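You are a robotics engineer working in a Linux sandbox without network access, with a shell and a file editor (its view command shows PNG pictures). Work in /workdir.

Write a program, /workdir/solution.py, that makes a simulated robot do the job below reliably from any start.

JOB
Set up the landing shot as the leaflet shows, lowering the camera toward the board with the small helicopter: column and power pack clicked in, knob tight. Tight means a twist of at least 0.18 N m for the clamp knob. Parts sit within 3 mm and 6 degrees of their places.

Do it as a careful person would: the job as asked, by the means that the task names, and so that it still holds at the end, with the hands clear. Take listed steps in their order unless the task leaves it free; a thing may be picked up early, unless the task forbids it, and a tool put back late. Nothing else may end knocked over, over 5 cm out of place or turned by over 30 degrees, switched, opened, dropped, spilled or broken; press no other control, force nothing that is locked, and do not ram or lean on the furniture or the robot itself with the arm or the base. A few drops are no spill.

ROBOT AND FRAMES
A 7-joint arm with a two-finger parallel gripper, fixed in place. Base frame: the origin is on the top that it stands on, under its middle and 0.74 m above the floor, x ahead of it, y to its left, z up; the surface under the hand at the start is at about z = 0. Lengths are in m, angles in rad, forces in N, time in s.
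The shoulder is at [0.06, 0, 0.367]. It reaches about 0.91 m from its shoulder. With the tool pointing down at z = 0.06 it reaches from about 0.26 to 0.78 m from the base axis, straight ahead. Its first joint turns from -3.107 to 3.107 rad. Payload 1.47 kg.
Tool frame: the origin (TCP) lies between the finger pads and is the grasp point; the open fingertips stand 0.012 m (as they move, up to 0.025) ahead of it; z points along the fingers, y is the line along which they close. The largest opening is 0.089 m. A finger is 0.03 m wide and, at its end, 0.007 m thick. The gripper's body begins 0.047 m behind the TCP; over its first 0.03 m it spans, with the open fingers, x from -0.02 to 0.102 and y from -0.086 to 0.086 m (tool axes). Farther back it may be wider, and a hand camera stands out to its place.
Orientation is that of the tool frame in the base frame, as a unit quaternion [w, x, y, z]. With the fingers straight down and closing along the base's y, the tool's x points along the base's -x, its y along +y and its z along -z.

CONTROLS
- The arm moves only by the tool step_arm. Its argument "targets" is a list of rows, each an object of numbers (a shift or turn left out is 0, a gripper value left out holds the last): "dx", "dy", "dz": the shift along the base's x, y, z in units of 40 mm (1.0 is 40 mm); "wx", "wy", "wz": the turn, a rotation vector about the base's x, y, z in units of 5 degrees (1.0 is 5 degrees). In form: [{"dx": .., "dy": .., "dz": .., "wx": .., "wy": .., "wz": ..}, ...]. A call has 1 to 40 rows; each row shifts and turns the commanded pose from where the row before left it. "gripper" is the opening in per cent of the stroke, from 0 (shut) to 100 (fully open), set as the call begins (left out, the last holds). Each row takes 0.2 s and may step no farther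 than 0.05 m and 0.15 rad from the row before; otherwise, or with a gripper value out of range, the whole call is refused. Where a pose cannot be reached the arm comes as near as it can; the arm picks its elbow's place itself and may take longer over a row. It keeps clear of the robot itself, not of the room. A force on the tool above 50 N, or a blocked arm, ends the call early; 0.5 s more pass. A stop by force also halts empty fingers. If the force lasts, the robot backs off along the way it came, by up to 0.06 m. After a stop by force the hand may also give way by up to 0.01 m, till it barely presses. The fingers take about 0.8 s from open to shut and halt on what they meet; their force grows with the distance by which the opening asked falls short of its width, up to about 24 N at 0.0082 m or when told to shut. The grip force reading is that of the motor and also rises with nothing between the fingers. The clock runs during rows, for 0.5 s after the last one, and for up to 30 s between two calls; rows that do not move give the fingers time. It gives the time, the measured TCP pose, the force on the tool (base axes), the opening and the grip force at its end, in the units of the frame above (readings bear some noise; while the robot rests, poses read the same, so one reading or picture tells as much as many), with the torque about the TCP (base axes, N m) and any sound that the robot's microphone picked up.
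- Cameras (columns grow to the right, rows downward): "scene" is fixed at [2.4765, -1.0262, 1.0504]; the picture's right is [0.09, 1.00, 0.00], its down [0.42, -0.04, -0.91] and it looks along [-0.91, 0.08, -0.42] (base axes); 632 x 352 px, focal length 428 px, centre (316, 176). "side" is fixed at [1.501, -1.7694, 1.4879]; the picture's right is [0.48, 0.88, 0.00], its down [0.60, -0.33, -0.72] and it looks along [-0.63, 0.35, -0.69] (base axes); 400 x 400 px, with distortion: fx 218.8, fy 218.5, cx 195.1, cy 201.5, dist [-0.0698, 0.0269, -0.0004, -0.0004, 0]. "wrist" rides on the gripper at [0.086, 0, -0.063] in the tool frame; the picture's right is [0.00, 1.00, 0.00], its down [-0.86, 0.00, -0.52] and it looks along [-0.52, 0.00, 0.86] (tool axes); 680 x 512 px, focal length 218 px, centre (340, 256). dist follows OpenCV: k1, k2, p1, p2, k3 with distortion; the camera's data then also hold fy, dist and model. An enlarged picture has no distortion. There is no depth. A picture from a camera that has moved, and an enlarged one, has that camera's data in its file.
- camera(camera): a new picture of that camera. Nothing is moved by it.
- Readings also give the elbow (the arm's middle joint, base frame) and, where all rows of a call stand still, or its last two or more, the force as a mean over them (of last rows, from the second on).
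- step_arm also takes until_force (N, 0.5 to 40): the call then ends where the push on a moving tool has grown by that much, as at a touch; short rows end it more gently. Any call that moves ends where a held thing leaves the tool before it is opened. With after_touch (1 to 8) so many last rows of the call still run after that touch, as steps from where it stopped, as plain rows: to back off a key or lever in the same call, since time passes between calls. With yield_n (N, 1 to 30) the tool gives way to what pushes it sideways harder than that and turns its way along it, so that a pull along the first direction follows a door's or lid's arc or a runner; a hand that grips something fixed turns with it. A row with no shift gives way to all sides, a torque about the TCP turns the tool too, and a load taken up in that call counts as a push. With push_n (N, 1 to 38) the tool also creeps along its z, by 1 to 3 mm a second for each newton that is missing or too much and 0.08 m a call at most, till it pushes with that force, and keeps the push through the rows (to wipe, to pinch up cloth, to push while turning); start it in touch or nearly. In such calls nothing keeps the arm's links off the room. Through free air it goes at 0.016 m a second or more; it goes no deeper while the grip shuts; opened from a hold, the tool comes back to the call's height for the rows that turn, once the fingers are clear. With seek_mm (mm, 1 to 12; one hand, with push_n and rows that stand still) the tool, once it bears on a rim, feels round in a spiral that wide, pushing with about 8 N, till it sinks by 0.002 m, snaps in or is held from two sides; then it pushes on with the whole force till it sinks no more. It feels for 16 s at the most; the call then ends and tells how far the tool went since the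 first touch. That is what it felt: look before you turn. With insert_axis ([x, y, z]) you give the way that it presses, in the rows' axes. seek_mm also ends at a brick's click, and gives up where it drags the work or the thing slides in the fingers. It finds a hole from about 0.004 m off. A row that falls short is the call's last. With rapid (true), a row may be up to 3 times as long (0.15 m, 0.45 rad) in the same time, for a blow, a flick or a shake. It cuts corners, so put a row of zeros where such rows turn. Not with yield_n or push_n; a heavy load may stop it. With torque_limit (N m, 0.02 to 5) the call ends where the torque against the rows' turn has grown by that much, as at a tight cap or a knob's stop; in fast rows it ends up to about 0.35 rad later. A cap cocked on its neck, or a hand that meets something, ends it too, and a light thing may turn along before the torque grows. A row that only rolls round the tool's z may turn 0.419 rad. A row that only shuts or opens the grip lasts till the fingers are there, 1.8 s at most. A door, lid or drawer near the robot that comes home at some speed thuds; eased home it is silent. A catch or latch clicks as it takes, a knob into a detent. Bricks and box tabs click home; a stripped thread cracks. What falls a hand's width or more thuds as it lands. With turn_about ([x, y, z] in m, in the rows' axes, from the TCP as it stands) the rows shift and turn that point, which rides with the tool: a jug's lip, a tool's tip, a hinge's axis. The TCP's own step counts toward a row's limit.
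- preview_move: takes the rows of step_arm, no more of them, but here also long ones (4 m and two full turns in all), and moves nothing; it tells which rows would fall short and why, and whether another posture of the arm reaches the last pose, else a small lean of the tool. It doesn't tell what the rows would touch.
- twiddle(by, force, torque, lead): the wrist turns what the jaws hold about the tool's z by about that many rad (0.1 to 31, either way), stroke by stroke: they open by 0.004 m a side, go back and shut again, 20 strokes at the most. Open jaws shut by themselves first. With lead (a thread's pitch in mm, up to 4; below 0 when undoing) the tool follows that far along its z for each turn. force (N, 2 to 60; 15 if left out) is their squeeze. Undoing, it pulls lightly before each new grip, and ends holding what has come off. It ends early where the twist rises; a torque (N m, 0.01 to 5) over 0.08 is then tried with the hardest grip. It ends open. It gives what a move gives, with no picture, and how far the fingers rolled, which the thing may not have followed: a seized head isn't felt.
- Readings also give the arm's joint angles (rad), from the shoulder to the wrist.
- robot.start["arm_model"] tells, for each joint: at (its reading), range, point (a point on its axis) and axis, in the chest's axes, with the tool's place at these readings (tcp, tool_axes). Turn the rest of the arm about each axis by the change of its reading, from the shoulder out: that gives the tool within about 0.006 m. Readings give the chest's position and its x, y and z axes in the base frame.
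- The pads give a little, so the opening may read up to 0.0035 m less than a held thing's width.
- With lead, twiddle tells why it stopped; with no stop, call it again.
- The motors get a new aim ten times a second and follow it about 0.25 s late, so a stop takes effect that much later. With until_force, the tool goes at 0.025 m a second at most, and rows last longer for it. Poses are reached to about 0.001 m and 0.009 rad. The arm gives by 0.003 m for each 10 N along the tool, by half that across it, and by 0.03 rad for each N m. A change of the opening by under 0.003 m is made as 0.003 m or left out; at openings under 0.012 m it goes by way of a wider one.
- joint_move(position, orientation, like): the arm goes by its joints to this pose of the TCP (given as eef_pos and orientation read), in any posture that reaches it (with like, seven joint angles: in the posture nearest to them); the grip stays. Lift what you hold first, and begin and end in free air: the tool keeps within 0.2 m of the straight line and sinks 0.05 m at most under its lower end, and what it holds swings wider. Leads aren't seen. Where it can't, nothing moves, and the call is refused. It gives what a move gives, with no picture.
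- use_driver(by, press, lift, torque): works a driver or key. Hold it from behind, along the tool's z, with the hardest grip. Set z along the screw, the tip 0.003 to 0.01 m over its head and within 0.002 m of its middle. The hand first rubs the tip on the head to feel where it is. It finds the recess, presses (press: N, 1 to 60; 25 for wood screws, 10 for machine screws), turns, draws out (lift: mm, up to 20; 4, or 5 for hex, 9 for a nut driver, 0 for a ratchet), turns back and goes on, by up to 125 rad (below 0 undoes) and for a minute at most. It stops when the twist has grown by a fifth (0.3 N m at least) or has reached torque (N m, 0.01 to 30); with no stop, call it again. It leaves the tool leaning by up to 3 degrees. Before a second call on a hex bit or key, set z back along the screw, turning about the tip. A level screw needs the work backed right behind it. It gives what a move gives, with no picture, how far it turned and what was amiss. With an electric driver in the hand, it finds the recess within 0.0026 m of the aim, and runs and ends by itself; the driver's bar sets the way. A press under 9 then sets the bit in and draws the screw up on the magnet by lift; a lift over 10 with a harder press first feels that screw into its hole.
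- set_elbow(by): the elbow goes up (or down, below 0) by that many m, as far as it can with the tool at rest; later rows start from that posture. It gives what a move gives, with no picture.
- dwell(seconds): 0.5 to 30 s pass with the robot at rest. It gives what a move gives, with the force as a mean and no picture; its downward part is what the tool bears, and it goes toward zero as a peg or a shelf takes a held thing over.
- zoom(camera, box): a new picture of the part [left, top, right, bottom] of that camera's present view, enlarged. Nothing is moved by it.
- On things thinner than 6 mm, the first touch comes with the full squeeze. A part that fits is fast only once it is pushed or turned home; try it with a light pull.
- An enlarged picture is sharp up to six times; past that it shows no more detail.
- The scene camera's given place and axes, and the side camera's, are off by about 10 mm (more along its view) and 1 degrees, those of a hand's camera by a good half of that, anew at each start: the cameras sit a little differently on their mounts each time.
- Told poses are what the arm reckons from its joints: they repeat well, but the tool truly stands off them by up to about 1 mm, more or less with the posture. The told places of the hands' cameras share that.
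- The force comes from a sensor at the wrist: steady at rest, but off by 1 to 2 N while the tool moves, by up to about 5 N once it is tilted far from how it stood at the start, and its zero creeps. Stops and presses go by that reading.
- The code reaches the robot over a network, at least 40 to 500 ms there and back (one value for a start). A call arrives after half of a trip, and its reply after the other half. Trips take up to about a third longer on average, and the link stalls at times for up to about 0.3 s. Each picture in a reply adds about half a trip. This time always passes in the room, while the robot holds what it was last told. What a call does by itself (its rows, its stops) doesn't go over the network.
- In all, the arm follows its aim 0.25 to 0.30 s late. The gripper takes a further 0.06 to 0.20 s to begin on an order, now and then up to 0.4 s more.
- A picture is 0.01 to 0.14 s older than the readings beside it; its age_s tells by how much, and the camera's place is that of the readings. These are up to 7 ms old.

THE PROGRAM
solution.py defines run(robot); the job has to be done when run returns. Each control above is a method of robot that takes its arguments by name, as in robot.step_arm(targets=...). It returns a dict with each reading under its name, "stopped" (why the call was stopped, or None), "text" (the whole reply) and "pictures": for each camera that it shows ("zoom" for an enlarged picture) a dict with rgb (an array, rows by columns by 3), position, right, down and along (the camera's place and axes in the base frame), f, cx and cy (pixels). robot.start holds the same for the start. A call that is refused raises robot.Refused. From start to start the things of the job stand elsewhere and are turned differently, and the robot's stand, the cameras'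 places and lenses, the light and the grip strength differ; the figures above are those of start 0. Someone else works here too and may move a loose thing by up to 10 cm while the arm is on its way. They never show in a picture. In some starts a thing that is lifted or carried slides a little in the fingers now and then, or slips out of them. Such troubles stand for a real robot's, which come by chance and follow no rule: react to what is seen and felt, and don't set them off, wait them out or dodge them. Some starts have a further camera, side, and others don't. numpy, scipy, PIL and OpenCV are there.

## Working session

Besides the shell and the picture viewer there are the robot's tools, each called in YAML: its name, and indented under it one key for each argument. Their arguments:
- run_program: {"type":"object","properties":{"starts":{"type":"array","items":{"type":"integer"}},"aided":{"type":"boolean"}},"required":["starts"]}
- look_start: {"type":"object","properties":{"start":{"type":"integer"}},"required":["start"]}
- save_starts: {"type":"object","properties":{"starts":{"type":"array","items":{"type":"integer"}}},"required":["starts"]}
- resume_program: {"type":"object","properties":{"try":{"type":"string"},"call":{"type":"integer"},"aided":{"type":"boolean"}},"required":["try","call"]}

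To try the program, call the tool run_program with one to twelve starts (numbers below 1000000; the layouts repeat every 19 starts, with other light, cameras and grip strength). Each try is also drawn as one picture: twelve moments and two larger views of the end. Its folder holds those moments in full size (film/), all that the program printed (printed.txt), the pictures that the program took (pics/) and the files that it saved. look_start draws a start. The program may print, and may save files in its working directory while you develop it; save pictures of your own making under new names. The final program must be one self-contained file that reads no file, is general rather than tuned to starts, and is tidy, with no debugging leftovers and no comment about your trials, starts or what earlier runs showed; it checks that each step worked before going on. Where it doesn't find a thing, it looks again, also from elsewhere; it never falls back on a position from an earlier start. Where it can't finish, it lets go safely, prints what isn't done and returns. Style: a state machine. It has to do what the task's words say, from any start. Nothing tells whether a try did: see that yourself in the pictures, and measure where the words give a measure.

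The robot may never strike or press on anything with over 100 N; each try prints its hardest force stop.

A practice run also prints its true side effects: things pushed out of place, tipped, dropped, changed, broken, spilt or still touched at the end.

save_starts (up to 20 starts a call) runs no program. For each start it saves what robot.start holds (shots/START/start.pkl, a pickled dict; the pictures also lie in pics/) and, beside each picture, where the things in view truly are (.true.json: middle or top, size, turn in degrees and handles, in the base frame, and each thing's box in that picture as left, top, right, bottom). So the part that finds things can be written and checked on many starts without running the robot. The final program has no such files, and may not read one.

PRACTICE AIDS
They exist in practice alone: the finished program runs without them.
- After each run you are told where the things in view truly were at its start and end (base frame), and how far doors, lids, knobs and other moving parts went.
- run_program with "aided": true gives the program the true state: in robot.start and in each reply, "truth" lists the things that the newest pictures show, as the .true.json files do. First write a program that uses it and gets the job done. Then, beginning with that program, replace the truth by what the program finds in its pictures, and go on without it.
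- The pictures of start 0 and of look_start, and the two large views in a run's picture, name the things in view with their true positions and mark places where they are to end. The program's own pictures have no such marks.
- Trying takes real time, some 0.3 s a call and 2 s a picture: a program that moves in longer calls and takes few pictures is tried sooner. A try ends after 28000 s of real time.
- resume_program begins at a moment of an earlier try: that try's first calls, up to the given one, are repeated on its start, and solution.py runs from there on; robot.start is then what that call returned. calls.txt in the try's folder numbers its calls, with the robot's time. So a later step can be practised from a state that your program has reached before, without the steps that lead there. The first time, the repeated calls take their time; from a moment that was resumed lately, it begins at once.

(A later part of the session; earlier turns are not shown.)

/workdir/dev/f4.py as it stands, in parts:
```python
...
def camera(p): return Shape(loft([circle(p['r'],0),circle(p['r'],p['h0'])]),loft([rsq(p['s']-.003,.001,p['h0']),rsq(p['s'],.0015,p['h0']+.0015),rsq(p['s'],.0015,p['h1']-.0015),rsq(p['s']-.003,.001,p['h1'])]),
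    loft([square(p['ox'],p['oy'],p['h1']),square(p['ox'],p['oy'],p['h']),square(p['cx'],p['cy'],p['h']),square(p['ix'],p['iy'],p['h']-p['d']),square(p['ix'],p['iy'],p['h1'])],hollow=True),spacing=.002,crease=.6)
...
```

```bash
cd /workdir && cat src/60_pilot.py src/70_spotter.py
```

```text
# --------------------------------------------------------------- the scene
MAP_LINES = np.arange(-32, 32) * 0.025


class Scene:
    """What is known of the table, and the floor above which the hand is safe from what is not known."""

    def __init__(self):
        self.board = self.leaflet = None
        self.parts, self.lost_at, self.floor = {}, {}, 0.29
        self.order, self.done, self.fast, self.unsure = list(PARTS), set(), set(), set()
        self.spots = np.array([(x, y, 0.) for x in MAP_LINES for y in MAP_LINES])
        self.is_table = np.zeros(len(self.spots), bool)

    def boxes(self, *but):
        boxes = list(STAND_BOXES)
        if self.board is not None:
            boxes += placed(self.board, BOARD_BOXES + WALL_BOXES)
            if self.leaflet is None:
                boxes += placed(self.board, [box(640, 300, 0, 280, 0, 270)])
        if self.leaflet is not None:
            boxes += placed(self.leaflet, LEAFLET_BOXES)
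        return boxes + [b for part, T in self.parts.items() if part not in but for b in placed(T, part.boxes)]

    def bodies(self, but=None):
        fixed = [(STAND, np.eye(4)), (BOARD, self.board), (LEAFLET, self.leaflet)]
        loose = [(part.shape, T) for part, T in self.parts.items() if part is not but]
        return [(shape, T) for shape, T in fixed + loose if T is not None]

    def home(self, part):
        """Where the leaflet puts a part, going by where its bearer is."""
        return levelled((self.board if part.bearer is None else self.parts[part.bearer]) @ part.seat)

    def at_turn_of(self, part):
        """The scene as it will be once the parts before this one are in their places."""
        scene = copy.copy(self)
        scene.parts = dict(self.parts)
        for earlier in self.order[:self.order.index(part)]:
            scene.parts[earlier] = scene.home(earlier)
        return scene

    def put_off(self, part, till):
        """If a part is done, undo that and give it a new turn after another."""
        if part in self.done:
            self.done.remove(part)
            self.order.remove(part)
            self.order.insert(self.order.index(till) + 1, part)

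    def rests(self, part):
        """The ways in which a part may lie where it is thought to be: on the ground, or at its seat up the rig."""
        if lowest(self.parts[part], part.spheres) < 0.1:
            return part.rests
        level = self.home(part)[2, 3] - GROUND / 1000
        cocked = [(0.4, part.set_on_table(turn(*0.5 * axis))) for axis in np.eye(3)[:2]]
        ways = [(0, part.rests[0]), (0.5, part.rests[0]), *cocked, *((1, rest) for rest in part.rests)]
        return [shift(0, 0, level + share * part.depth) @ rest for share, rest in ways]

    def ground_under(self, points):
        """The spots on the board or the table under points."""
        on_board = np.abs(apply(inv(self.board), points)[..., :2]) < BOARD_BOXES[0][1][:2] - 0.004
        return points * (1, 1, 0) + GROUND / 1000 * UP * on_board.all(-1, keepdims=True)

    def is_taken(self, point):
        """Whether a point lies within a known part, the robot's stand or the leaflet."""
        boxes = STAND_BOXES + [b for part, T in self.parts.items() for b in placed(T, part.boxes)]
        boxes += [] if self.leaflet is None else placed(self.leaflet, LEAFLET_BOXES[:1])
        return clearance(np.array([[*point, 0.]]), boxes) < 0.002

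    def lose(self, part):
        if part not in self.fast:
            self.lost_at[part] = apply(self.parts.pop(part), part.shape.middle)
            self.done.discard(part)
            self.unsure.discard(part)

    def missing(self):
        return [part for part in PARTS if part not in self.parts]

    def map_table(self, view):
        uv, bare = view.project(self.spots), view.colours['table'] & ~view.outline([view.hand], 4)
        seen = view.contains(uv)
        self.is_table[seen] |= bare[tuple(uv[seen].astype(int).T[::-1])]

    def free_spots(self, part, near):
        """Roomy places on the table for a part, within easy reach and not far from near, the best first."""
        broad = thinned(self.is_table.reshape(len(MAP_LINES), -1), 3).ravel()
        outside, edges = self.spots[~self.is_table], ConvexHull(self.spots[broad, :2]).equations
        to_edge = -(self.spots[:, :2] @ edges[:, :2].T + edges[:, 2]).max(1)
        inland = to_edge > 0.04 + norm(part.shape.v - part.balance).max()
        spots = np.array([spot for spot in self.spots[inland & (np.abs(norm(self.spots) - 0.48) < 0.17)]
                          if norm(outside - spot).min() > 0.045]).reshape(-1, 3)
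        ball = np.column_stack([spots + (0, 0, 0.02), np.full(len(spots), part.shape.radius + 0.03)])
        cost = -40 * clearance(ball[:, None], self.boxes(part)) + 4 * np.abs(norm(spots) - 0.48) + norm(spots - near)
        best = []
        for spot in spots[np.argsort(cost)]:
            if all(norm(spot - other) > 0.09 for other in best):
                best.append(spot)
        return best[:4]


# ------------------------------------------------------------ moving about
class Pilot:
    """Takes the hand, and what it holds, through the free space of the scene."""

    def __init__(self, robot, scene):
        self.arm, self.planner, self.scene = Arm(robot), Planner(robot.start), scene
        self.held = self.in_hand = self.anchor = self.support = self.sag = self.grip = None
        self.handled = set()

    def load(self):
        """Spheres round the hand and what it holds, also where that may sag to."""
        down, sags = -self.arm.pose[2, :3], () if self.held is None else {0, self.sag}
        held = [carried(shift(*sag * down) @ self.in_hand, self.held.spheres) for sag in sags]
        return np.vstack([hand_spheres(self.arm.width), *held])

    def travel(self, T, q):
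        """Go by the joints to the pose T in a posture like q, in legs short enough to run as planned."""
        kin = self.planner.kin
        q = kin.inverse(T, q)[0][0]
        legs = self.planner.route(self.arm.q, q, self.scene.boxes(), self.load(), self.scene.floor, self.is_holding())
        here = self.arm.q
        while legs:
            way = kin.forward(np.linspace(here, legs[0], 11))[0]
            path = way[:, :3, 3]
            if (norm(path - np.linspace(path[0], path[-1], 11)).max() < 0.1
                    and path[:, 2].min() > min(path[0, 2], path[-1, 2]) - 0.03):
                try:
                    self.arm.swing_to(way[-1] if len(legs) > 1 else T, legs[0])
                    here = legs.pop(0)
                    if np.abs(self.arm.q - here).max() > 0.7:
                        raise Trouble('the arm has taken another posture than the one planned')
                    continue
                except Refusal:
                    if np.abs(legs[0] - here).max() < 0.1:
                        raise
            legs.insert(0, (here + legs[0]) / 2)

    def face(self, point, distance, slant, unlike=()):
        """Bring the camera to see the point from about this far and this far off the vertical,
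        with the hand turned otherwise than in the poses unlike."""
        boxes = self.scene.boxes()
        for scale in (1, 1.25, 1.6, 2.2):
            poses = ATTITUDES.copy()
            aim = apply(self.arm.mount, scale * distance * unit(np.array([0, -0.3, 1])))
            poses[:, :3, 3] = point - poses[:, :3, :3] @ aim
            rays = unit(apply(poses, self.arm.mount[:3, 3]) - point)
            cost = 2 * np.abs(np.arccos(rays[:, 2]) - slant)
            for T in unlike:
                cost += 0.6 * np.maximum(0, 1.4 - Rot.from_matrix(poses[:, :3, :3] @ T[:3, :3].T).magnitude())
                cost += 1.5 * np.maximum(0, 0.45 - norm(poses[:, 2, :3] - T[2, :3]))
            sight = point + rays[:, None] * np.linspace(0.05, scale * distance, 12)[:, None]
            cost += 2 * (clearance(np.dstack([sight, np.full(sight.shape[:2], 0.01)]), boxes) < 0)
            load = self.load()
            free = (clearance(carried(poses, load), boxes) > 0.025) & (lowest(poses, load) > self.scene.floor)
            if free.any():
                q, strain = self.planner.postures(poses[free, None], boxes, self.arm.q)
                best = np.argmin(strain + cost[free])
                if strain[best] + cost[free][best] < 1.5 * scale:
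                    return self.travel(poses[free][best], q[best])
        raise Trouble('no place to look from')

    def above(self, T, rise=0., height=CARRY_HEIGHT):
        """The tool pose lifted by rise and to this height, or to where it has most room if something is overhead."""
        way = np.linspace(T, over(T, self.load(), rise, height), 20)
        gaps = clearance(carried(way, self.load()), self.scene.boxes())
        blocked = np.nonzero(gaps < np.minimum(0, np.maximum.accumulate(gaps) - 0.004))[0]
        return way[gaps[:blocked[0]].argmax() if len(blocked) else -1]

    def rise(self, least=0.):
        """Go straight up to carrying height."""
        top = self.above(self.arm.aim, least)
        if top[2, 3] > self.arm.aim[2, 3] + 0.002:
            self.arm.go_to(top, 0.012)

    def slide_to(self, T):
        """Move the open hand in to a pose, minding any touch."""
        if not self.arm.move_to(T, 0.005, until_force=5) and not self.arm.move_to(T, 0.002, until_force=5):
            if norm(T[:3, 3] - self.arm.pose[:3, 3]) > 0.003:
                raise Trouble('the hand met something')

    def take(self, part, width, makeshift):
        """Shut the fingers on a part that should be this wide between them."""
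        self.arm.set_opening(0)
        self.handled.add(part)
        if abs(self.arm.width + 0.0005 - width) > 0.004:
            self.arm.set_opening(max(width, self.arm.width) + LEAST_SLACK)
            raise Trouble(f'the fingers missed the {part.name}')
        self.held, self.in_hand = part, inv(self.arm.pose) @ self.scene.parts.pop(part)
        lever = self.arm.pose[:2, :3] @ (apply(self.in_hand, part.balance) - (0, 0, fingertip(width) - 0.008))
        self.anchor, self.support, self.sag, self.grip = self.in_hand, 0., 1.5 * norm(lever) * makeshift, self.arm.width

    def is_holding(self):
        return self.held is not None and self.arm.width > 0.004

    def has_lost_grip(self):
        """Whether the fingers have shut further than they can on the faces that they took."""
        return self.grip - self.arm.width > (0.01 if self.held in BOULDERS else 0.004)

    def lift_out(self):
        """Raise the held part clear of whatever is under it."""
        for _ in range(5):
            self.rise(0.012)
            if clearance(carried(self.arm.pose, self.load()), self.scene.boxes()) > 0.01:
                break

    def back_out(self):
        """Draw the empty hand back if it is among things, and rise."""
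        hand = carried(self.arm.pose, self.load())
        if min(clearance(hand, self.scene.boxes()), lowest(np.eye(4), hand) - 0.03) < 0.015:
            self.arm.move_to(self.arm.aim @ BACK_OFF, 0.008, until_force=15)
        self.rise()

    def lower(self, level, force):
        """Take the tool down toward a level till it meets this force; gives how far above the level it stays."""
        arm = self.arm
        arm.move_by(-(arm.aim[2, 3] - level + 0.005) * UP, step=0.002, until_force=force)
        return arm.pose[2, 3] - level

    def release(self, T):
        """Let go of the held part at the pose T, slide back from it and rise."""
        arm, part = self.arm, self.held
        arm.set_opening(widest_opening(arm.pose, arm.width + 0.0015, self.scene.boxes()))
        self.scene.parts[part], self.held = T, None
        arm.go_to(arm.aim @ BACK_OFF, 0.008)
        self.rise()

    def let_down(self):
        """Lower the held part till it rests on something, and leave it there."""
        arm = self.arm
        self.lower(arm.aim[2, 3] - lowest(arm.aim, hand_spheres(arm.width)) + 0.008, 3)
        self.release(arm.pose @ self.in_hand)


# ----------------------------------------------------------- keeping track
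LIKELY, POSSIBLE = 0.45, 0.33
# How far a held part may stray, in the tool's axes: with its faces flat on the pads, or held by points and edges
FLAT_HOLD, POINT_HOLD = (0.0007, 0.0004, 0.0007, 0.006, 0.015, 0.006), (0.001, 0.001, 0.0005, 0.015, 0.015, 0.08)
FLAT_SLIDE, POINT_SLIDE = (0.006, 0.0004, 0.006, 0.01, 0.2, 0.01), (0.006, 0.002, 0.006, 0.1, 0.2, 0.1)
SLIDES = [(x, 0, z, 0, angle, 0) for x, z in ((0, 0), (0, 0.008), (0.008, 0.004), (-0.008, 0.004))
          for angle in (0, 0.15, -0.15, 0.3, -0.3)]
SWINGS = [(0, 0, z, 0, way * angle, 0) for z in (0, 0.008) for way in (1, -1) for angle in np.arange(0.45, 1.6, 0.15)]
NUDGES = [shift(0.002 * x, 0.002 * y, 0) for x, y in ((1, 0), (0, 1), (-1, 0), (0, -1))]


class Spotter:
    """Keeps the scene, and the pose of what the hand holds, true to what the hand camera sees."""

    def __init__(self, pilot):
        self.pilot, self.arm, self.scene = pilot, pilot.arm, pilot.scene

    def scan(self, thorough=False):
        """From one wide picture, forget the parts that have left their places and look for the missing ones."""
        scene, view = self.scene, self.arm.look()
        scene.map_table(view)
        for part, T in list(scene.parts.items()):
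            if has_left(part, T, view, scene.bodies(part)):
                scene.lose(part)
        for colour in dict.fromkeys(part.colour for part in scene.missing()):
            for spot in list(strangers(view, scene.bodies(), colour))[:5]:
                wanted = [part for part in scene.missing() if part.colour == colour]
                if wanted and not scene.is_taken(spot + 0.015 * UP):
                    self.identify(wanted, scene.ground_under(spot), thorough)

    def identify(self, parts, spot, thorough):
        """Enter in the scene the one of these parts that lies near a spot, if any does."""
        scene, found = self.scene, []
        view = self.arm.look(spot[None] + 0.02 * UP, max(part.shape.radius for part in parts) + 0.045)
        for part in parts:
            any_way = thorough or part in self.pilot.handled
            stances = part.rests if any_way else part.stances[:2 if part in (COLUMN, PACK) else 1]
            reach = 0.065 if part.shape.radius > 0.04 else 0.035
            T, rated = locate(part, [view], scene, spot, reach, stances, any_way)
            if rated > (POSSIBLE if any_way else LIKELY) and not scene.is_taken(apply(T, part.balance)):
                found.append((rated, part, T, any_way))
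        if found:
            _, part, T, any_way = max(found, key=lambda entry: entry[0])
            scene.parts[part] = T
            if any_way:
                scene.unsure.add(part)

    def relocate(self, part, views, stances=()):
        """Measure a part anew where it was last seen, or forget it if it isn't about there."""
        scene, old = self.scene, self.scene.parts[part]
        spot = scene.ground_under(apply(old, part.balance))
        T, rated = locate(part, views, scene, spot, 0.02, [shift(*-spot) @ old, *stances], bool(stances),
                          [] if stances else [old])
        if rated > LIKELY or rated > POSSIBLE and (stances or part.is_near(T, old)):
            scene.parts[part] = part.turned_like(T, old)
        else:
            scene.lose(part)

    def examine(self):
        """Measure the parts that may lie any way round, from three sides."""
        while self.scene.unsure:
            part, views = self.scene.unsure.pop(), []
            middle = apply(self.scene.parts[part], part.shape.middle)
            for _ in range(3):
                self.pilot.face(middle, 0.2, 0.55, [view.tool for view in views])
                views.append(self.arm.look(middle[None], part.shape.radius + 0.03))
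            self.relocate(part, views, self.scene.rests(part))

    def measure_held(self, view):
        """Find how the held part sits between the fingers: near where it was gripped, unless it has slid."""
        pilot, tool = self.pilot, self.arm.pose
        if pilot.has_lost_grip():
            raise Trouble(f'the {pilot.held.name} has slipped')
        part, gripped, pivot = pilot.held, tool @ pilot.anchor, tool @ shift(0, 0, 0.008)
        firm, loose = POINT_HOLD if part in BOULDERS else FLAT_HOLD, POINT_SLIDE if part in SCENERY else FLAT_SLIDE

        def fitted(guess, sigma):
            return fit(part.shape, guess, [view], sigma, 0.005, self.scene.bodies(), pivot)

        T, support = fitted(gripped, firm)
        for slides in (SLIDES if support < max(0.55, pilot.support - 0.06) else SLIDES[:1], SWINGS):
            guesses = [pivot @ twist(np.array(slide)) @ inv(pivot) @ gripped for slide in slides]
            slid, better = best_fit(fitted(guess, loose) for guess in guesses)
            if better > support + (0.12 if slides is SWINGS else 0.04):
                T, support, pilot.anchor = slid, better, inv(tool) @ part.turned_like(slid, gripped)
            if support > 0.5:
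                break
        if support < 0.4:
            raise Trouble(f'the {part.name} does not show in the hand')
        pilot.in_hand, pilot.support = inv(tool) @ part.turned_like(T, gripped), support

    def measure_seat(self, part, view, held=()):
        """Where a part's home appears in a view, or None if its bearer doesn't show."""
        scene, bearer, home = self.scene, part.bearer, self.scene.home(part)
        shape, T = (BOARD_CLOSE, scene.board) if bearer is None else (bearer.shape, scene.parts[bearer])
        others = [body for body in scene.bodies(bearer) if body[0] is not BOARD] + list(held)
        tilt, yaw = {BRACKET: (0.01, 0.02), CAMERA: (0.01, 0.03), COLUMN: (0.002, 0.01)}.get(bearer, (0.002, 0.003))
        sigma = np.array([0.002, 0.002, 0.0005, tilt, tilt, yaw])
        mouth = shift(*home[:3, 3] + part.depth * UP)
        seen, support = fit(shape, T, [view], sigma, 0.004, others, mouth)
        for nudge in NUDGES if 0 < support < 0.6 else ():
            other, better = fit(shape, T @ nudge, [view], sigma, 0.002, others, mouth)
            if better > support + 0.06:
                seen, support = other, better
        return levelled(seen @ part.seat) if support > 0.48 else None

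    def measure_placed(self, parts, point, distance, sides):
        """Look at placed parts from several sides and enter where they are, forgetting those that don't show."""
        scene, tried, views = self.scene, [], {part: [] for part in parts}
        homes = {part: scene.home(part) for part in parts}
        for _ in range(sides):
            self.pilot.face(point, distance, 0.65, tried)
            tried.append(self.arm.pose)
            for part in parts:
                view = self.arm.look(apply(scene.parts[part], part.shape.v), 0.022)
                seat = self.measure_seat(part, view)
                if seat is not None:
                    view.pose = shift(*(homes[part] - seat)[:3, 3]) @ view.pose
                views[part].append(view)
        for part in parts:
            old, sigma = scene.parts[part], np.array([0.004, 0.004, 0.002, 0.03, 0.03, 0.15])
            T, support = fit(part.shape, old, views[part], sigma, 0.006, scene.bodies(part))
            scene.parts[part] = part.turned_like(T if support > LIKELY else old, homes[part])
            if support <= LIKELY:
                scene.lose(part)
```

```bash
cd /workdir && sed -n '/^class Arm/,$p' src/50_motion.py; cat dev/mk.sh; ls dev; tail -n 130 runs/067_start258/calls.txt | awk '{printf "%s %s %s; ", $1,$2,$4}'; ls runs/067_start258/pics | tail -60 | tr '\n' ' '
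```

```text
class Arm:
    """The robot's controls in terms of poses, and its latest readings."""

    def __init__(self, robot):
        self.robot, self.mount, self.tone, self.clicks = robot, CAMERA_IN_TOOL, None, 0
        self.focal = None
        self.read(robot.start)

    def read(self, reply):
        w, x, y, z = reply['orientation']
        self.pose = frame(Rot.from_quat([x, y, z, w]).as_matrix(), reply['eef_pos'])
        self.q, self.width = np.array(reply['joint angles']), reply['width']
        self.force = np.array(reply.get('mean force', reply['contact_force']))
        self.stopped = reply['stopped']
        self.clicks += 'snap' in str(reply.get('heard'))
        self.aim = self.pose

    def call(self, control, **arguments):
        try:
            return getattr(self.robot, control)(**arguments)
        except self.robot.Refused as refusal:
            raise Refusal(str(refusal))

    @staticmethod
    def rows(move, spin, step):
        count = int(max(1, np.ceil(norm(move) / step), np.ceil(norm(spin) / 0.1)))
        return [dict(zip(ROW_KEYS, (np.r_[move, spin] / ROW_UNITS / count).tolist()))] * count

    def step(self, rows, **options):
        """Run rows, and keep track of the commanded pose, about which the tool's own scatters."""
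        for first in range(0, len(rows), 40):
            aim, some = self.aim, rows[first:first + 40]
            self.read(self.call('step_arm', targets=some, **options))
            if self.stopped:
                return False
            total = np.array([sum(row.get(key, 0) for row in some) for key in ROW_KEYS]) * ROW_UNITS
            aim = frame(turn(*total[3:]) @ aim[:3, :3], aim[:3, 3] + total[:3])
            miss = np.r_[self.pose[:3, 3] - aim[:3, 3], rotation_between(aim, self.pose)]
            if norm(miss[:3]) < 0.005 and 'push_n' not in options:
                miss *= 0.25 * total.any()
                self.aim = frame(turn(*miss[3:]) @ aim[:3, :3], aim[:3, 3] + miss[:3])
        return True

    def move_by(self, move, spin=(0, 0, 0), step=0.02, **options):
        """A straight move; tells whether it ran to its end."""
        return self.step(self.rows(move, spin, step), **options)

    def move_to(self, T, step=0.02, **options):
        return self.move_by(T[:3, 3] - self.aim[:3, 3], rotation_between(self.aim, T), step, **options)

    def go_to(self, T, step=0.02, **options):
        """A straight move through what should be free air."""
        if not self.move_to(T, step, **options):
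            raise Trouble(f'the arm was stopped: {self.stopped}')

    def can_move_to(self, T):
        rows = self.rows(T[:3, 3] - self.pose[:3, 3], rotation_between(self.pose, T), 0.02)
        return 'fall short' not in self.call('preview_move', targets=rows[:40])['text']

    def swing_to(self, T, q):
        x, y, z, w = Rot.from_matrix(T[:3, :3]).as_quat().tolist()
        self.read(self.call('joint_move', position=T[:3, 3].tolist(), orientation=[w, x, y, z], like=q.tolist()))
        if self.stopped:
            raise Trouble(f'the arm was stopped: {self.stopped}')
        self.aim = T

    def set_opening(self, width):
        if width == 0 or abs(width - self.width) > 0.002:
            self.step([{}], gripper=float(np.clip(100 * width / STROKE, 0, 100)))

    def rest(self):
        """Stand still for a moment; gives the mean force."""
        self.step([{}] * 3)
        return self.force

    def look(self, points=None, border=0.008):
        """A picture of the hand camera; with points, enlarged to them and a border round them."""
        if points is not None:
            local = apply(inv(self.pose @ self.mount), points)
            depth = np.maximum(local[:, 2:], 0.02)
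            uv = self.focal * local[:, :2] / depth + (340, 256)
            low, high = (uv - self.focal * border / depth).min(0), (uv + self.focal * border / depth).max(0)
            half = max(57, *((high - low) / 2 * (1, 4 / 3))) * np.array([1, 0.753])
            if half[0] < 310:
                middle = np.clip((low + high) / 2, half, (680, 512) - half)
                reply = self.call('zoom', camera='wrist', box=np.r_[middle - half, middle + half].astype(int).tolist())
                return View(reply['pictures']['zoom'], self.pose, self.mount, self.width, self.tone)
        view = View(self.call('camera', camera='wrist')['pictures']['wrist'], self.pose, self.mount, self.width)
        self.focal, self.tone = view.f, view.tone
        return view
#!/bin/bash
# mk.sh [stop-state|-] [state pickle] [extra.py]
cd /workdir; rm -f /tmp/opt.py; touch /tmp/opt.py
[ -n "$1" ] && [ "$1" != - ] && echo "DEV['stop']='$1'" >> /tmp/opt.py
[ -n "$2" ] && [ "$2" != - ] && python -c "
import base64,zlib,os,sys
f='$2'; print('DEV[\"resume\"]=(%r,%r)'%(os.path.basename(f)[:-3],base64.b64encode(zlib.compress(open(f,'rb').read())).decode()))" >> /tmp/opt.py
dev/build.sh dev/log.py /tmp/opt.py $3
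ba.py
ba2.py
base.py
boardpar.pkl
boardpar2.pkl
boulders0.pkl
boulders1.pkl
build.sh
carve.py
clip.py
clipped.pkl
dense_black.pkl
dense_white.pkl
devfit.py
devutil.py
e1.py
e2.py
e3.py
e4.py
e5.py
f1.py
f2.py
f3.py
f4.py
f5.py
final.py
final_candidate_1.py
final_candidate_2.py
final_candidate_3.py
final_candidate_4.py
final_candidate_5.py
keep.py
kin.py
layouts.pkl
layouts.py
layouts2.pkl
ld.py
leafcheck.py
lib.py
log.py
mk.sh
mont.py
pm.py
sim.py
sub.py
t1.py
t10.py
t11.py
t12.py
t13.py
t14.py
t15.py
t16.py
t17.py
t18.py
t19.py
t2.py
t20.py
t21.py
t22.py
t23.py
t24.py
t25.py
t26.py
t27.py
t28.py
t29.py
t3.py
t30.py
t31.py
t32.py
t33.py
t34.py
t35.py
t36.py
t37.py
t38.py
t39.py
t4.py
t5.py
t6.py
t7.py
t8.py
t9.py
tr.sh
vis.py
x_drag.py
x_drop.py
x_drop2.py
x_drop3.py
x_fault.py
x_flip.py
x_script.py
x_skip.py
276 678.4 step_arm; 277 680.7 step_arm; 278 683.2 step_arm; 279 683.6 zoom; 280 685.2 joint_move; 281 687.5 joint_move; 282 688.8 joint_move; 283 689.1 zoom; 284 691.2 step_arm; 285 691.5 zoom; 286 692.9 step_arm; 287 698.5 step_arm; 288 699.6 step_arm; 289 701.2 step_arm; 290 703.5 step_arm; 291 706.4 joint_move; 292 706.7 zoom; 293 709.5 joint_move; 294 709.9 zoom; 295 713.9 step_arm; 296 716.5 joint_move; 297 718.1 joint_move; 298 718.4 camera; 299 719.0 zoom; 300 720.8 step_arm; 301 721.1 zoom; 302 721.8 preview_move; 303 723.0 step_arm; 304 726.0 step_arm; 305 727.7 step_arm; 306 730.3 step_arm; 307 730.6 zoom; 308 734.4 joint_move; 309 736.5 joint_move; 310 739.5 joint_move; 311 740.7 joint_move; 312 741.1 zoom; 313 743.2 step_arm; 314 743.5 zoom; 315 744.9 step_arm; 316 747.6 step_arm; 317 759.8 step_arm; 318 760.8 step_arm; 319 762.4 step_arm; 320 764.6 step_arm; 321 766.2 joint_move; 322 768.5 joint_move; 323 769.9 joint_move; 324 771.6 step_arm; 325 773.1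 step_arm; 326 775.7 step_arm; 327 778.0 step_arm; 328 779.5 step_arm; 329 781.0 joint_move; 330 781.3 zoom; 331 784.6 joint_move; 332 785.0 zoom; 333 788.8 joint_move; 334 789.1 zoom; 335 805.1 step_arm; 336 809.1 joint_move; 337 809.5 camera; 338 810.0 zoom; 339 816.3 joint_move; 340 819.5 joint_move; 341 821.8 joint_move; 342 823.0 joint_move; 343 823.3 camera; 344 823.8 zoom; 345 825.5 step_arm; 346 827.3 joint_move; 347 829.0 joint_move; 348 829.4 zoom; 349 833.1 joint_move; 350 833.4 zoom; 351 836.1 joint_move; 352 836.4 zoom; 353 854.7 joint_move; 354 855.1 camera; 355 855.6 zoom; 356 857.6 step_arm; 357 858.8 step_arm; 358 859.1 zoom; 359 859.9 preview_move; 360 861.0 step_arm; 361 864.5 step_arm; 362 866.0 step_arm; 363 867.8 step_arm; 364 868.1 zoom; 365 869.9 joint_move; 366 872.5 joint_move; 367 872.9 zoom; 368 875.5 step_arm; 369 877.9 step_arm; 370 879.3 step_arm; 371 881.6 step_arm; 372 884.2 joint_move; 373 884.5 zoom; 374 887.3 joint_move; 375 887.6 zoom; 376 890.7 joint_move; 377 891.0 zoom; 378 891.6 zoom; 379 892.2 zoom; 380 892.8 zoom; 381 893.4 zoom; 382 894.0 zoom; 383 894.5 zoom; 384 895.1 zoom; 385 895.7 zoom; 386 898.5 joint_move; 387 898.9 zoom; 388 899.5 zoom; 389 900.1 zoom; 390 900.7 zoom; 391 901.3 zoom; 392 901.9 zoom; 393 902.4 zoom; 394 902.9 zoom; 395 903.5 zoom; 396 906.9 joint_move; 397 907.2 zoom; 398 907.8 zoom; 399 908.4 zoom; 400 909.0 zoom; 401 909.5 zoom; 402 910.2 zoom; 403 910.8 zoom; 404 911.3 zoom; 405 911.9 zoom; 416_zoom.json 416_zoom.png 422_zoom.json 422_zoom.png 424_zoom.json 424_zoom.png 426_zoom.json 426_zoom.png 427_zoom.json 427_zoom.png 428_zoom.json 428_zoom.png 429_zoom.json 429_zoom.png 430_zoom.json 430_zoom.png 431_zoom.json 431_zoom.png 432_zoom.json 432_zoom.png 433_zoom.json 433_zoom.png 434_zoom.json 434_zoom.png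 436_zoom.json 436_zoom.png 437_zoom.json 437_zoom.png 438_zoom.json 438_zoom.png 440_zoom.json 440_zoom.png 441_zoom.json 441_zoom.png 442_zoom.json 442_zoom.png 443_zoom.json 443_zoom.png 444_zoom.json 444_zoom.png 445_zoom.json 445_zoom.png 447_zoom.json 447_zoom.png 448_zoom.json 448_zoom.png 449_zoom.json 449_zoom.png 450_zoom.json 450_zoom.png 451_zoom.json 451_zoom.png 452_zoom.json 452_zoom.png 453_zoom.json 453_zoom.png 454_zoom.json 454_zoom.png 455_zoom.json 455_zoom.png 
```

```bash
cd /workdir && cat dev/log.py | head -70; for s in 248 256; do echo; echo == $s; awk '{d=$2-p; p=$2; if (NR>330) printf "%s:%.1f%s ", $1,d,($4=="step_arm"?"s":substr($4,1,1))}' runs/067_start$s/calls.txt; done
cat > solution.py <<'EOF'
def run(robot):
    print(robot.start['text'])
    print({k: v for k, v in robot.start.items() if k not in ('pictures', 'text', 'arm_model')})
    r = robot.camera(camera='wrist')
    print(r['text'])
EOF
```

```text
# ---- dev logging
import pickle, time, functools, io, sys, traceback
np.set_printoptions(precision=1,suppress=True,linewidth=200)
DEV=dict(resume=None,stop=None,calls=0,t=0,truth={},n=0,state='')
NAMES={'black boulder':BLACK_BOULDER,'white boulder':WHITE_BOULDER,'small helicopter':HELICOPTER,'column':COLUMN,'camera bracket':BRACKET,'clamp knob':KNOB,'ring lamp':LAMP,'descent camera':CAMERA,'power pack':PACK}
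_trace=open('trace.txt','w')
def log(*a): print(*a,file=_trace,flush=True)
def mm(v): return np.round(1000*np.asarray(v),1)
def dg(v): return np.round(np.degrees(v),1)
_call=Arm.call
def _c(self,control,**k):
    DEV['calls']+=1
    try: r=_call(self,control,**k)
    except Trouble as e: DEV['calls']-=1; log('   REFUSED',e,str(k)[:400],'from',self.q.tolist()); raise
    if control=='joint_move': log('   #%d'%DEV['calls'],'swing',mm(r['eef_pos']),np.round(r['joint angles'],2).tolist(),'off',round(np.abs(np.array(r['joint angles'])-k['like']).max(),2))
    tr=r.get('truth')
    if tr:
        for t in (tr['things'] if isinstance(tr,dict) else tr):
            if t['name'] in NAMES: DEV['truth'][NAMES[t['name']]]=t
    if 'time_s' in r: DEV['t']=r['time_s']
    if 'eef_pos' in r and control not in('joint_move',) or r.get('stopped'):
        rows=k.get('targets',[]); tot=[40*sum(x.get(a,0) for x in rows) for a in('dx','dy','dz')]
        opt={a:(round(b,3) if isinstance(b,float) else b) for a,b in k.items() if a not in('targets','position','orientation','like')}
        known=('time_s','eef_pos','orientation','contact_force','ft_torque','width','finger_force','joint angles','elbow','chest','joints allow','mean force','truth','stops so far')
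        extra=' | '.join(l for l in r['text'].split('\n') if not l.startswith(known))[:400].replace('the force on the tool changed by as much as was asked; the commanded pose now lies on the row\'s line, as far along as the tool got','touch')
        log('   #%d'%DEV['calls'],control,len(rows),np.array(tot),opt or '','->',mm(r['eef_pos']),'F',np.array(r.get('mean force',r['contact_force'])),'T',mm(r['ft_torque']),'w',mm(r['width']),extra)
    return r
Arm.call=_c
def draw(view,bodies,others=()):
    im=view.rgb.copy()
    for shape,T in bodies:
        idx=view.visible_edges(shape,T,[b for b in list(bodies)+list(others) if b[0] is not shape])
        for u,v in view.project(apply(T,shape.points[idx])): cv2.circle(im,(int(u*16),int(v*16)),16,(255,0,255),-1,cv2.LINE_AA,4)
    return im
_look=Arm.look
def _l(self,*a,**k):
    v=_look(self,*a,**k); DEV['n']+=1; DEV['view']=v; DEV['drawn']=[]
    v.name='v%03d_%s'%(DEV['n'],DEV['state'])
    pickle.dump(dict(png=cv2.imencode('.jpg',v.rgb,[1,97])[1],f=v.f,cx=v.c[0]+.5,cy=v.c[1]+.5,tool=v.tool,mount=self.mount,width=self.width,tone=v.tone,truth=list(DEV['truth'].values())),open(v.name+'.pkl','wb'))
    return v
Arm.look=_l
def overlay(shape,T):
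    v=DEV['view']; DEV['drawn'].append((shape,T)); cv2.imwrite(v.name+'.jpg',draw(v,DEV['drawn'])[...,::-1])
_fit=fit
def fit(*a,**k):
    r=_fit(*a,**k); DEV['fit']=r; DEV.setdefault('sup',[]).append(round(r[1],2)); return r
_locate=locate
def locate(part,*a,**k):
    T,r=_locate(part,*a,**k); t=DEV['truth'].get(part)
    log('  locate',DEV['view'].name,part.name,round(r,2),'' if T is None or not t else 'err %s %s'%(mm(apply(T,part.shape.middle)-t['centre']),dg(yaw_of(flat(0,0,-np.radians(t['yaw']))@T)) if t['tilt']<5 else 'tilt %d/%d'%(dg(np.arccos(np.clip(T[2,2],-1,1))),t['tilt'])))
    if r>POSSIBLE: overlay(part.shape,T)
    return T,r
_mh=Spotter.measure_held
def _m(self,view,*a,**k):
    p=self.pilot; old=p.arm.pose@p.in_hand; DEV['sup']=[]
    try: r=_mh(self,view,*a,**k)
    finally:
        new=p.arm.pose@p.in_hand; t=DEV['truth'].get(p.held)
        log('  held',view.name,'sup',DEV['sup'][:1],max(DEV['sup'],default=0),len(DEV['sup']),'change',mm(new[:3,3]-old[:3,3]),dg(rotation_between(old,new)),'' if not t else 'err %s %s'%(mm(apply(new,p.held.shape.middle)-t['centre']),dg(yaw_of(flat(0,0,-np.radians(t['yaw']))@new)) if t['tilt']<5 else ''))
        overlay(p.held.shape,new)
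    return r
Spotter.measure_held=_m
_ms=Spotter.measure_seat
def _s(self,part,view,*a,**k):
    old=self.scene.home(part)
    try: r=_ms(self,part,view,*a,**k)
    finally: overlay(BOARD_CLOSE if part.bearer is None else part.bearer.shape,DEV['fit'][0])
    log('  seat',view.name,'sup',DEV['sup'][-1],'' if r is None else 'change %s %s'%(mm(r[:3,3]-old[:3,3]),dg(rotation_between(old,r))[2]))

== 248
331:0.2z 332:3.4s 333:4.4j 334:1.1j 335:0.3c 336:0.5z 337:1.6s 338:0.3z 339:0.7p 340:1.0s 341:3.0s 342:1.5s 343:2.5s 344:0.3z 345:2.8j 346:1.6j 347:2.4j 348:1.2j 349:0.3z 350:1.8s 351:0.3z 352:1.2s 353:0.3z 354:1.2s 355:2.6s 356:13.8s 357:1.0s 358:1.4s 359:2.2s 360:1.4j 361:2.6j 362:1.3j 363:1.6s 364:1.6s 365:2.2s 366:2.4s 367:1.4s 368:1.5j 369:0.3z 370:2.2j 371:0.3z 372:1.4j 373:3.8j 374:0.2z 375:15.2s 376:3.5j 377:0.2c 378:0.4z 379:5.2j 380:2.0j 381:2.2j 382:1.1j 383:0.3c 384:0.4z 385:1.6s 386:1.9j 387:1.7j 388:0.2z 389:3.4j 390:0.4z 391:2.7j 392:0.3z 393:15.8j 394:0.3c 395:0.4z 396:1.4s 397:0.3z 398:5.3j 399:3.7j 400:0.3c 401:0.4z 402:1.9s 403:0.9s 404:0.3z 405:0.7p 406:1.0s 407:3.0s 408:1.5s 409:1.8s 410:0.3z 411:1.5j 412:2.7j 413:1.4j 414:0.2z 415:3.6s 416:3.9s 417:1.4s 418:2.2s 419:1.8s 420:1.2j 421:3.4j 422:0.2z 423:3.1j 424:0.3z 425:5.1j 426:0.3z 427:8.5j 428:0.3c 429:0.5z 430:2.9j 431:0.3c 432:0.4z 433:5.7j 434:0.2z 435:3.0j 436:0.3z 437:6.4j 438:0.2z 439:9.1j 440:0.3c 441:0.4z 442:2.2j 443:2.3j 444:0.3c 445:0.4z 446:5.6j 447:0.3z 448:3.0j 449:0.3z 450:6.4j 451:0.2z 452:8.0j 453:3.4j 454:3.3j 455:0.3c 456:0.4z 457:4.6j 458:2.0j 459:0.3c 460:0.5z 461:2.4s 462:0.3z 463:1.7s 464:3.5j 465:1.9j 466:0.2c 467:0.5z 468:4.2j 469:1.1j 470:0.2c 471:0.4z 472:1.6s 473:0.3z 474:1.8s 475:2.5j 476:2.5j 477:0.3c 478:0.5z 
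== 256
331:2.4j 332:1.0j 333:0.2z 334:1.7s 335:0.2z 336:1.2s 337:2.4s 338:10.2s 339:0.9s 340:1.3s 341:2.1s 342:1.3j 343:2.4j 344:1.1j 345:1.5s 346:1.3s 347:2.2s 348:2.2s 349:1.3s 350:1.5j 351:0.2z 352:3.0j 353:0.1z 354:1.9j 355:0.2z 356:15.5s 357:2.4j 358:0.2c 359:0.3z 360:1.2s 361:0.2z 362:0.5p 363:0.9s 364:3.1s 365:1.2s 366:1.6s 367:0.1z 368:1.7j 369:2.2j 370:0.1z 371:3.1s 372:1.8s 373:1.3s 374:1.9s 375:0.1z 376:2.4j 377:0.2z 378:3.4s 379:2.9s 380:2.1s 381:2.1s 382:3.5j 383:0.2z 384:2.8j 385:0.3z 386:4.2j 387:0.2z 388:9.3j 389:0.2c 390:0.2z 391:1.5s 392:0.2z 393:0.5p 394:0.8s 395:1.9s 396:1.2s 397:1.3s 398:3.0s 399:1.6j 400:0.2z 401:3.0j 402:0.1z 403:4.8j 404:0.2z 405:10.9j 406:0.2c 407:0.2z 408:1.5s 409:0.1z 410:0.5p 411:0.9s 412:3.1s 413:1.6s 414:1.1s 415:1.3s 416:3.0s 417:1.1s 418:1.6j 419:0.2z 420:2.9j 421:0.2z 422:3.4j 423:0.1z 424:7.8s 425:3.4j 426:0.2c 427:0.3z 428:2.3j 429:0.1c 430:0.3z 431:3.4j 432:0.3z 433:2.9j 434:0.1z 435:4.7j 436:0.2z 437:9.4j 438:0.3c 439:0.3z 440:2.3j 441:0.2c 442:0.3z 443:3.8j 444:0.2z 445:2.8j 446:0.2z 447:1.2j 448:4.5j 449:0.1z 450:9.1j 451:0.1c 452:0.3z 453:1.4s 454:0.2z 455:0.5p 456:0.9s 457:1.9s 458:1.7s 459:1.3s 460:2.9s 461:2.3j 462:0.2z 463:3.9j 464:0.2z 465:4.1j 466:0.3z 467:6.4j 468:0.2c 469:0.3z 470:1.8z 471:3.9j 472:0.2c 473:0.3z 474:4.2j 475:0.2c 476:0.3z 477:4.1j 478:0.2c 479:0.3z 480:3.8j 481:0.1c 482:2.6j 483:0.2c 484:0.3z 485:4.0j 486:0.2c 487:0.3z 488:4.5j 489:1.8j 490:0.1c 491:2.2j 492:0.2c 493:0.3z 494:4.5j 495:0.2c 496:0.3z 497:2.1z 498:3.2j 499:3.1j 500:0.2c 501:0.2z 502:3.6j 503:0.2c 504:0.3z 505:3.5j 506:0.2c 507:0.3z 508:4.0j 509:0.2c 510:2.7j 511:0.2c 512:0.3z 513:4.4j 514:2.3j 515:1.4j 516:0.2c 517:0.2z 518:4.9j 519:1.0j 520:0.2c 521:2.8j 522:0.2c 523:0.3z 524:5.1j 525:0.1c 526:0.3z 527:2.0z 528:4.1j 529:0.1c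 530:0.3z 531:4.4j 532:0.2c 533:0.3z 534:3.4j 535:0.1c 536:0.3z 537:4.2j 538:0.2c 539:0.3z 540:4.8j 541:0.1c 542:0.3z 543:3.8j 544:1.7j 545:0.2c 546:0.3z 547:4.1j 548:1.7j 549:0.2c 550:2.0j 551:0.2c 552:0.3z 553:3.6j 554:0.1c 555:0.4z 556:2.0z 557:4.1j 558:0.2c 559:0.4z 560:3.8j 561:0.1c 562:0.3z 563:4.5j 564:0.1c 565:0.3z 566:4.5j 567:0.2c 568:2.2j 569:1.8j 570:1.5j 571:1.4j 572:0.2c 573:0.3z 574:4.3j 575:1.7j 576:0.2c 577:0.3z 578:3.4j 579:2.0j 580:1.0j 581:0.2c 582:3.3j 583:0.2c 584:0.3z 
```

resume_program:
  try: "067_start258"
  call: 317

```text
start 258: the program ran to its end; ended at 760 s after 1 calls; force stops 0; side effects: ls pack is still touched; picture: runs/068_start258/film.png
truly, at the start (base frame, m): black boulder middle [0.616, -0.357, 0.015], turned 174.0 degrees; white boulder middle [0.733, -0.293, 0.015], turned 169.0 degrees; small helicopter middle [0.55, -0.454, 0.035], turned 67.0 degrees; camera bracket middle [0.236, -0.164, 0.009], turned -127.0 degrees; ring lamp middle [0.407, 0.01, 0.017], turned 83.0 degrees; descent camera middle [0.306, -0.081, 0.038], turned -45.0 degrees; column middle [0.621, -0.207, 0.015], turned 101.0 degrees; clamp knob middle [0.196, -0.232, 0.009], turned -145.0 degrees; power pack middle [0.461, -0.124, 0.01], turned 112.0 degrees
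truly, at the end (base frame, m): black boulder middle [0.544, -0.331, 0.033], turned 135.0 degrees; small helicopter middle [0.47, -0.279, 0.053], turned -45.0 degrees; camera bracket middle [0.438, -0.312, 0.167], turned 135.0 degrees; ring lamp middle [0.471, -0.28, 0.171], turned 45.0 degrees; descent camera middle [0.472, -0.28, 0.194], turned -44.0 degrees; column middle [0.396, -0.353, 0.104], turned 135.0 degrees; clamp knob middle [0.396, -0.353, 0.185], turned -7.0 degrees; power pack middle [0.472, -0.28, 0.237], turned -45.0 degrees; camera rig leaflet middle [0.259, -0.49, 0.133], turned 135.0 degrees
time_s: 759.8
eef_pos: [0.4854, -0.2667, 0.2507]
orientation: [0.662, 0.268, -0.643, 0.277]
contact_force: [-1.8, 1.9, 5.1]
mean force: [-2.41, 2.65, 10.93]
ft_torque: [0.29, -0.36, 0.34]
width: 0.03
finger_force: 27.8
joint angles: [-0.047, 0.97, -0.079, 1.388, -1.03, 2.019, 2.45]
elbow: [0.331, -0.0171, 0.4888]
joints allow a turn about the tool's z of: [0.698, -5.585]
the tool went since the first touch: [0.0002, -0.0001, -0.0051]
chest position: [0.0001, -0.0002, 0.3669]
chest axes: [[1.0, 0.0, 0.0], [0.0, 1.0, 0.0], [0.0, 0.0, 1.0]]
stopped in row 3: it sank and bears again, or is held from two sides; the commanded pose is now the measured one
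{'stopped': 'stopped in row 3: it sank and bears again, or is held from two sides; the commanded pose is now the measured one', 'time_s': 759.8, 'eef_pos': [0.4854, -0.2667, 0.2507], 'orientation': [0.662, 0.268, -0.643, 0.277], 'contact_force': [-1.8, 1.9, 5.1], 'mean force': [-2.41, 2.65, 10.93], 'ft_torque': [0.29, -0.36, 0.34], 'width': 0.03, 'finger_force': 27.8, 'joint angles': [-0.047, 0.97, -0.079, 1.388, -1.03, 2.019, 2.45], 'elbow': [0.331, -0.0171, 0.4888], "joints allow a turn about the tool's z of": [0.698, -5.585], 'the tool went since the first touch': [0.0002, -0.0001, -0.0051], 'chest position': [0.0001, -0.0002, 0.3669], 'chest axes': [[1.0, 0.0, 0.0], [0.0, 1.0, 0.0], [0.0, 0.0, 1.0]], 'stopped in row 3': 'it sank and bears again, or is held from two sides; the commanded pose is now the measured one'}
taken
```

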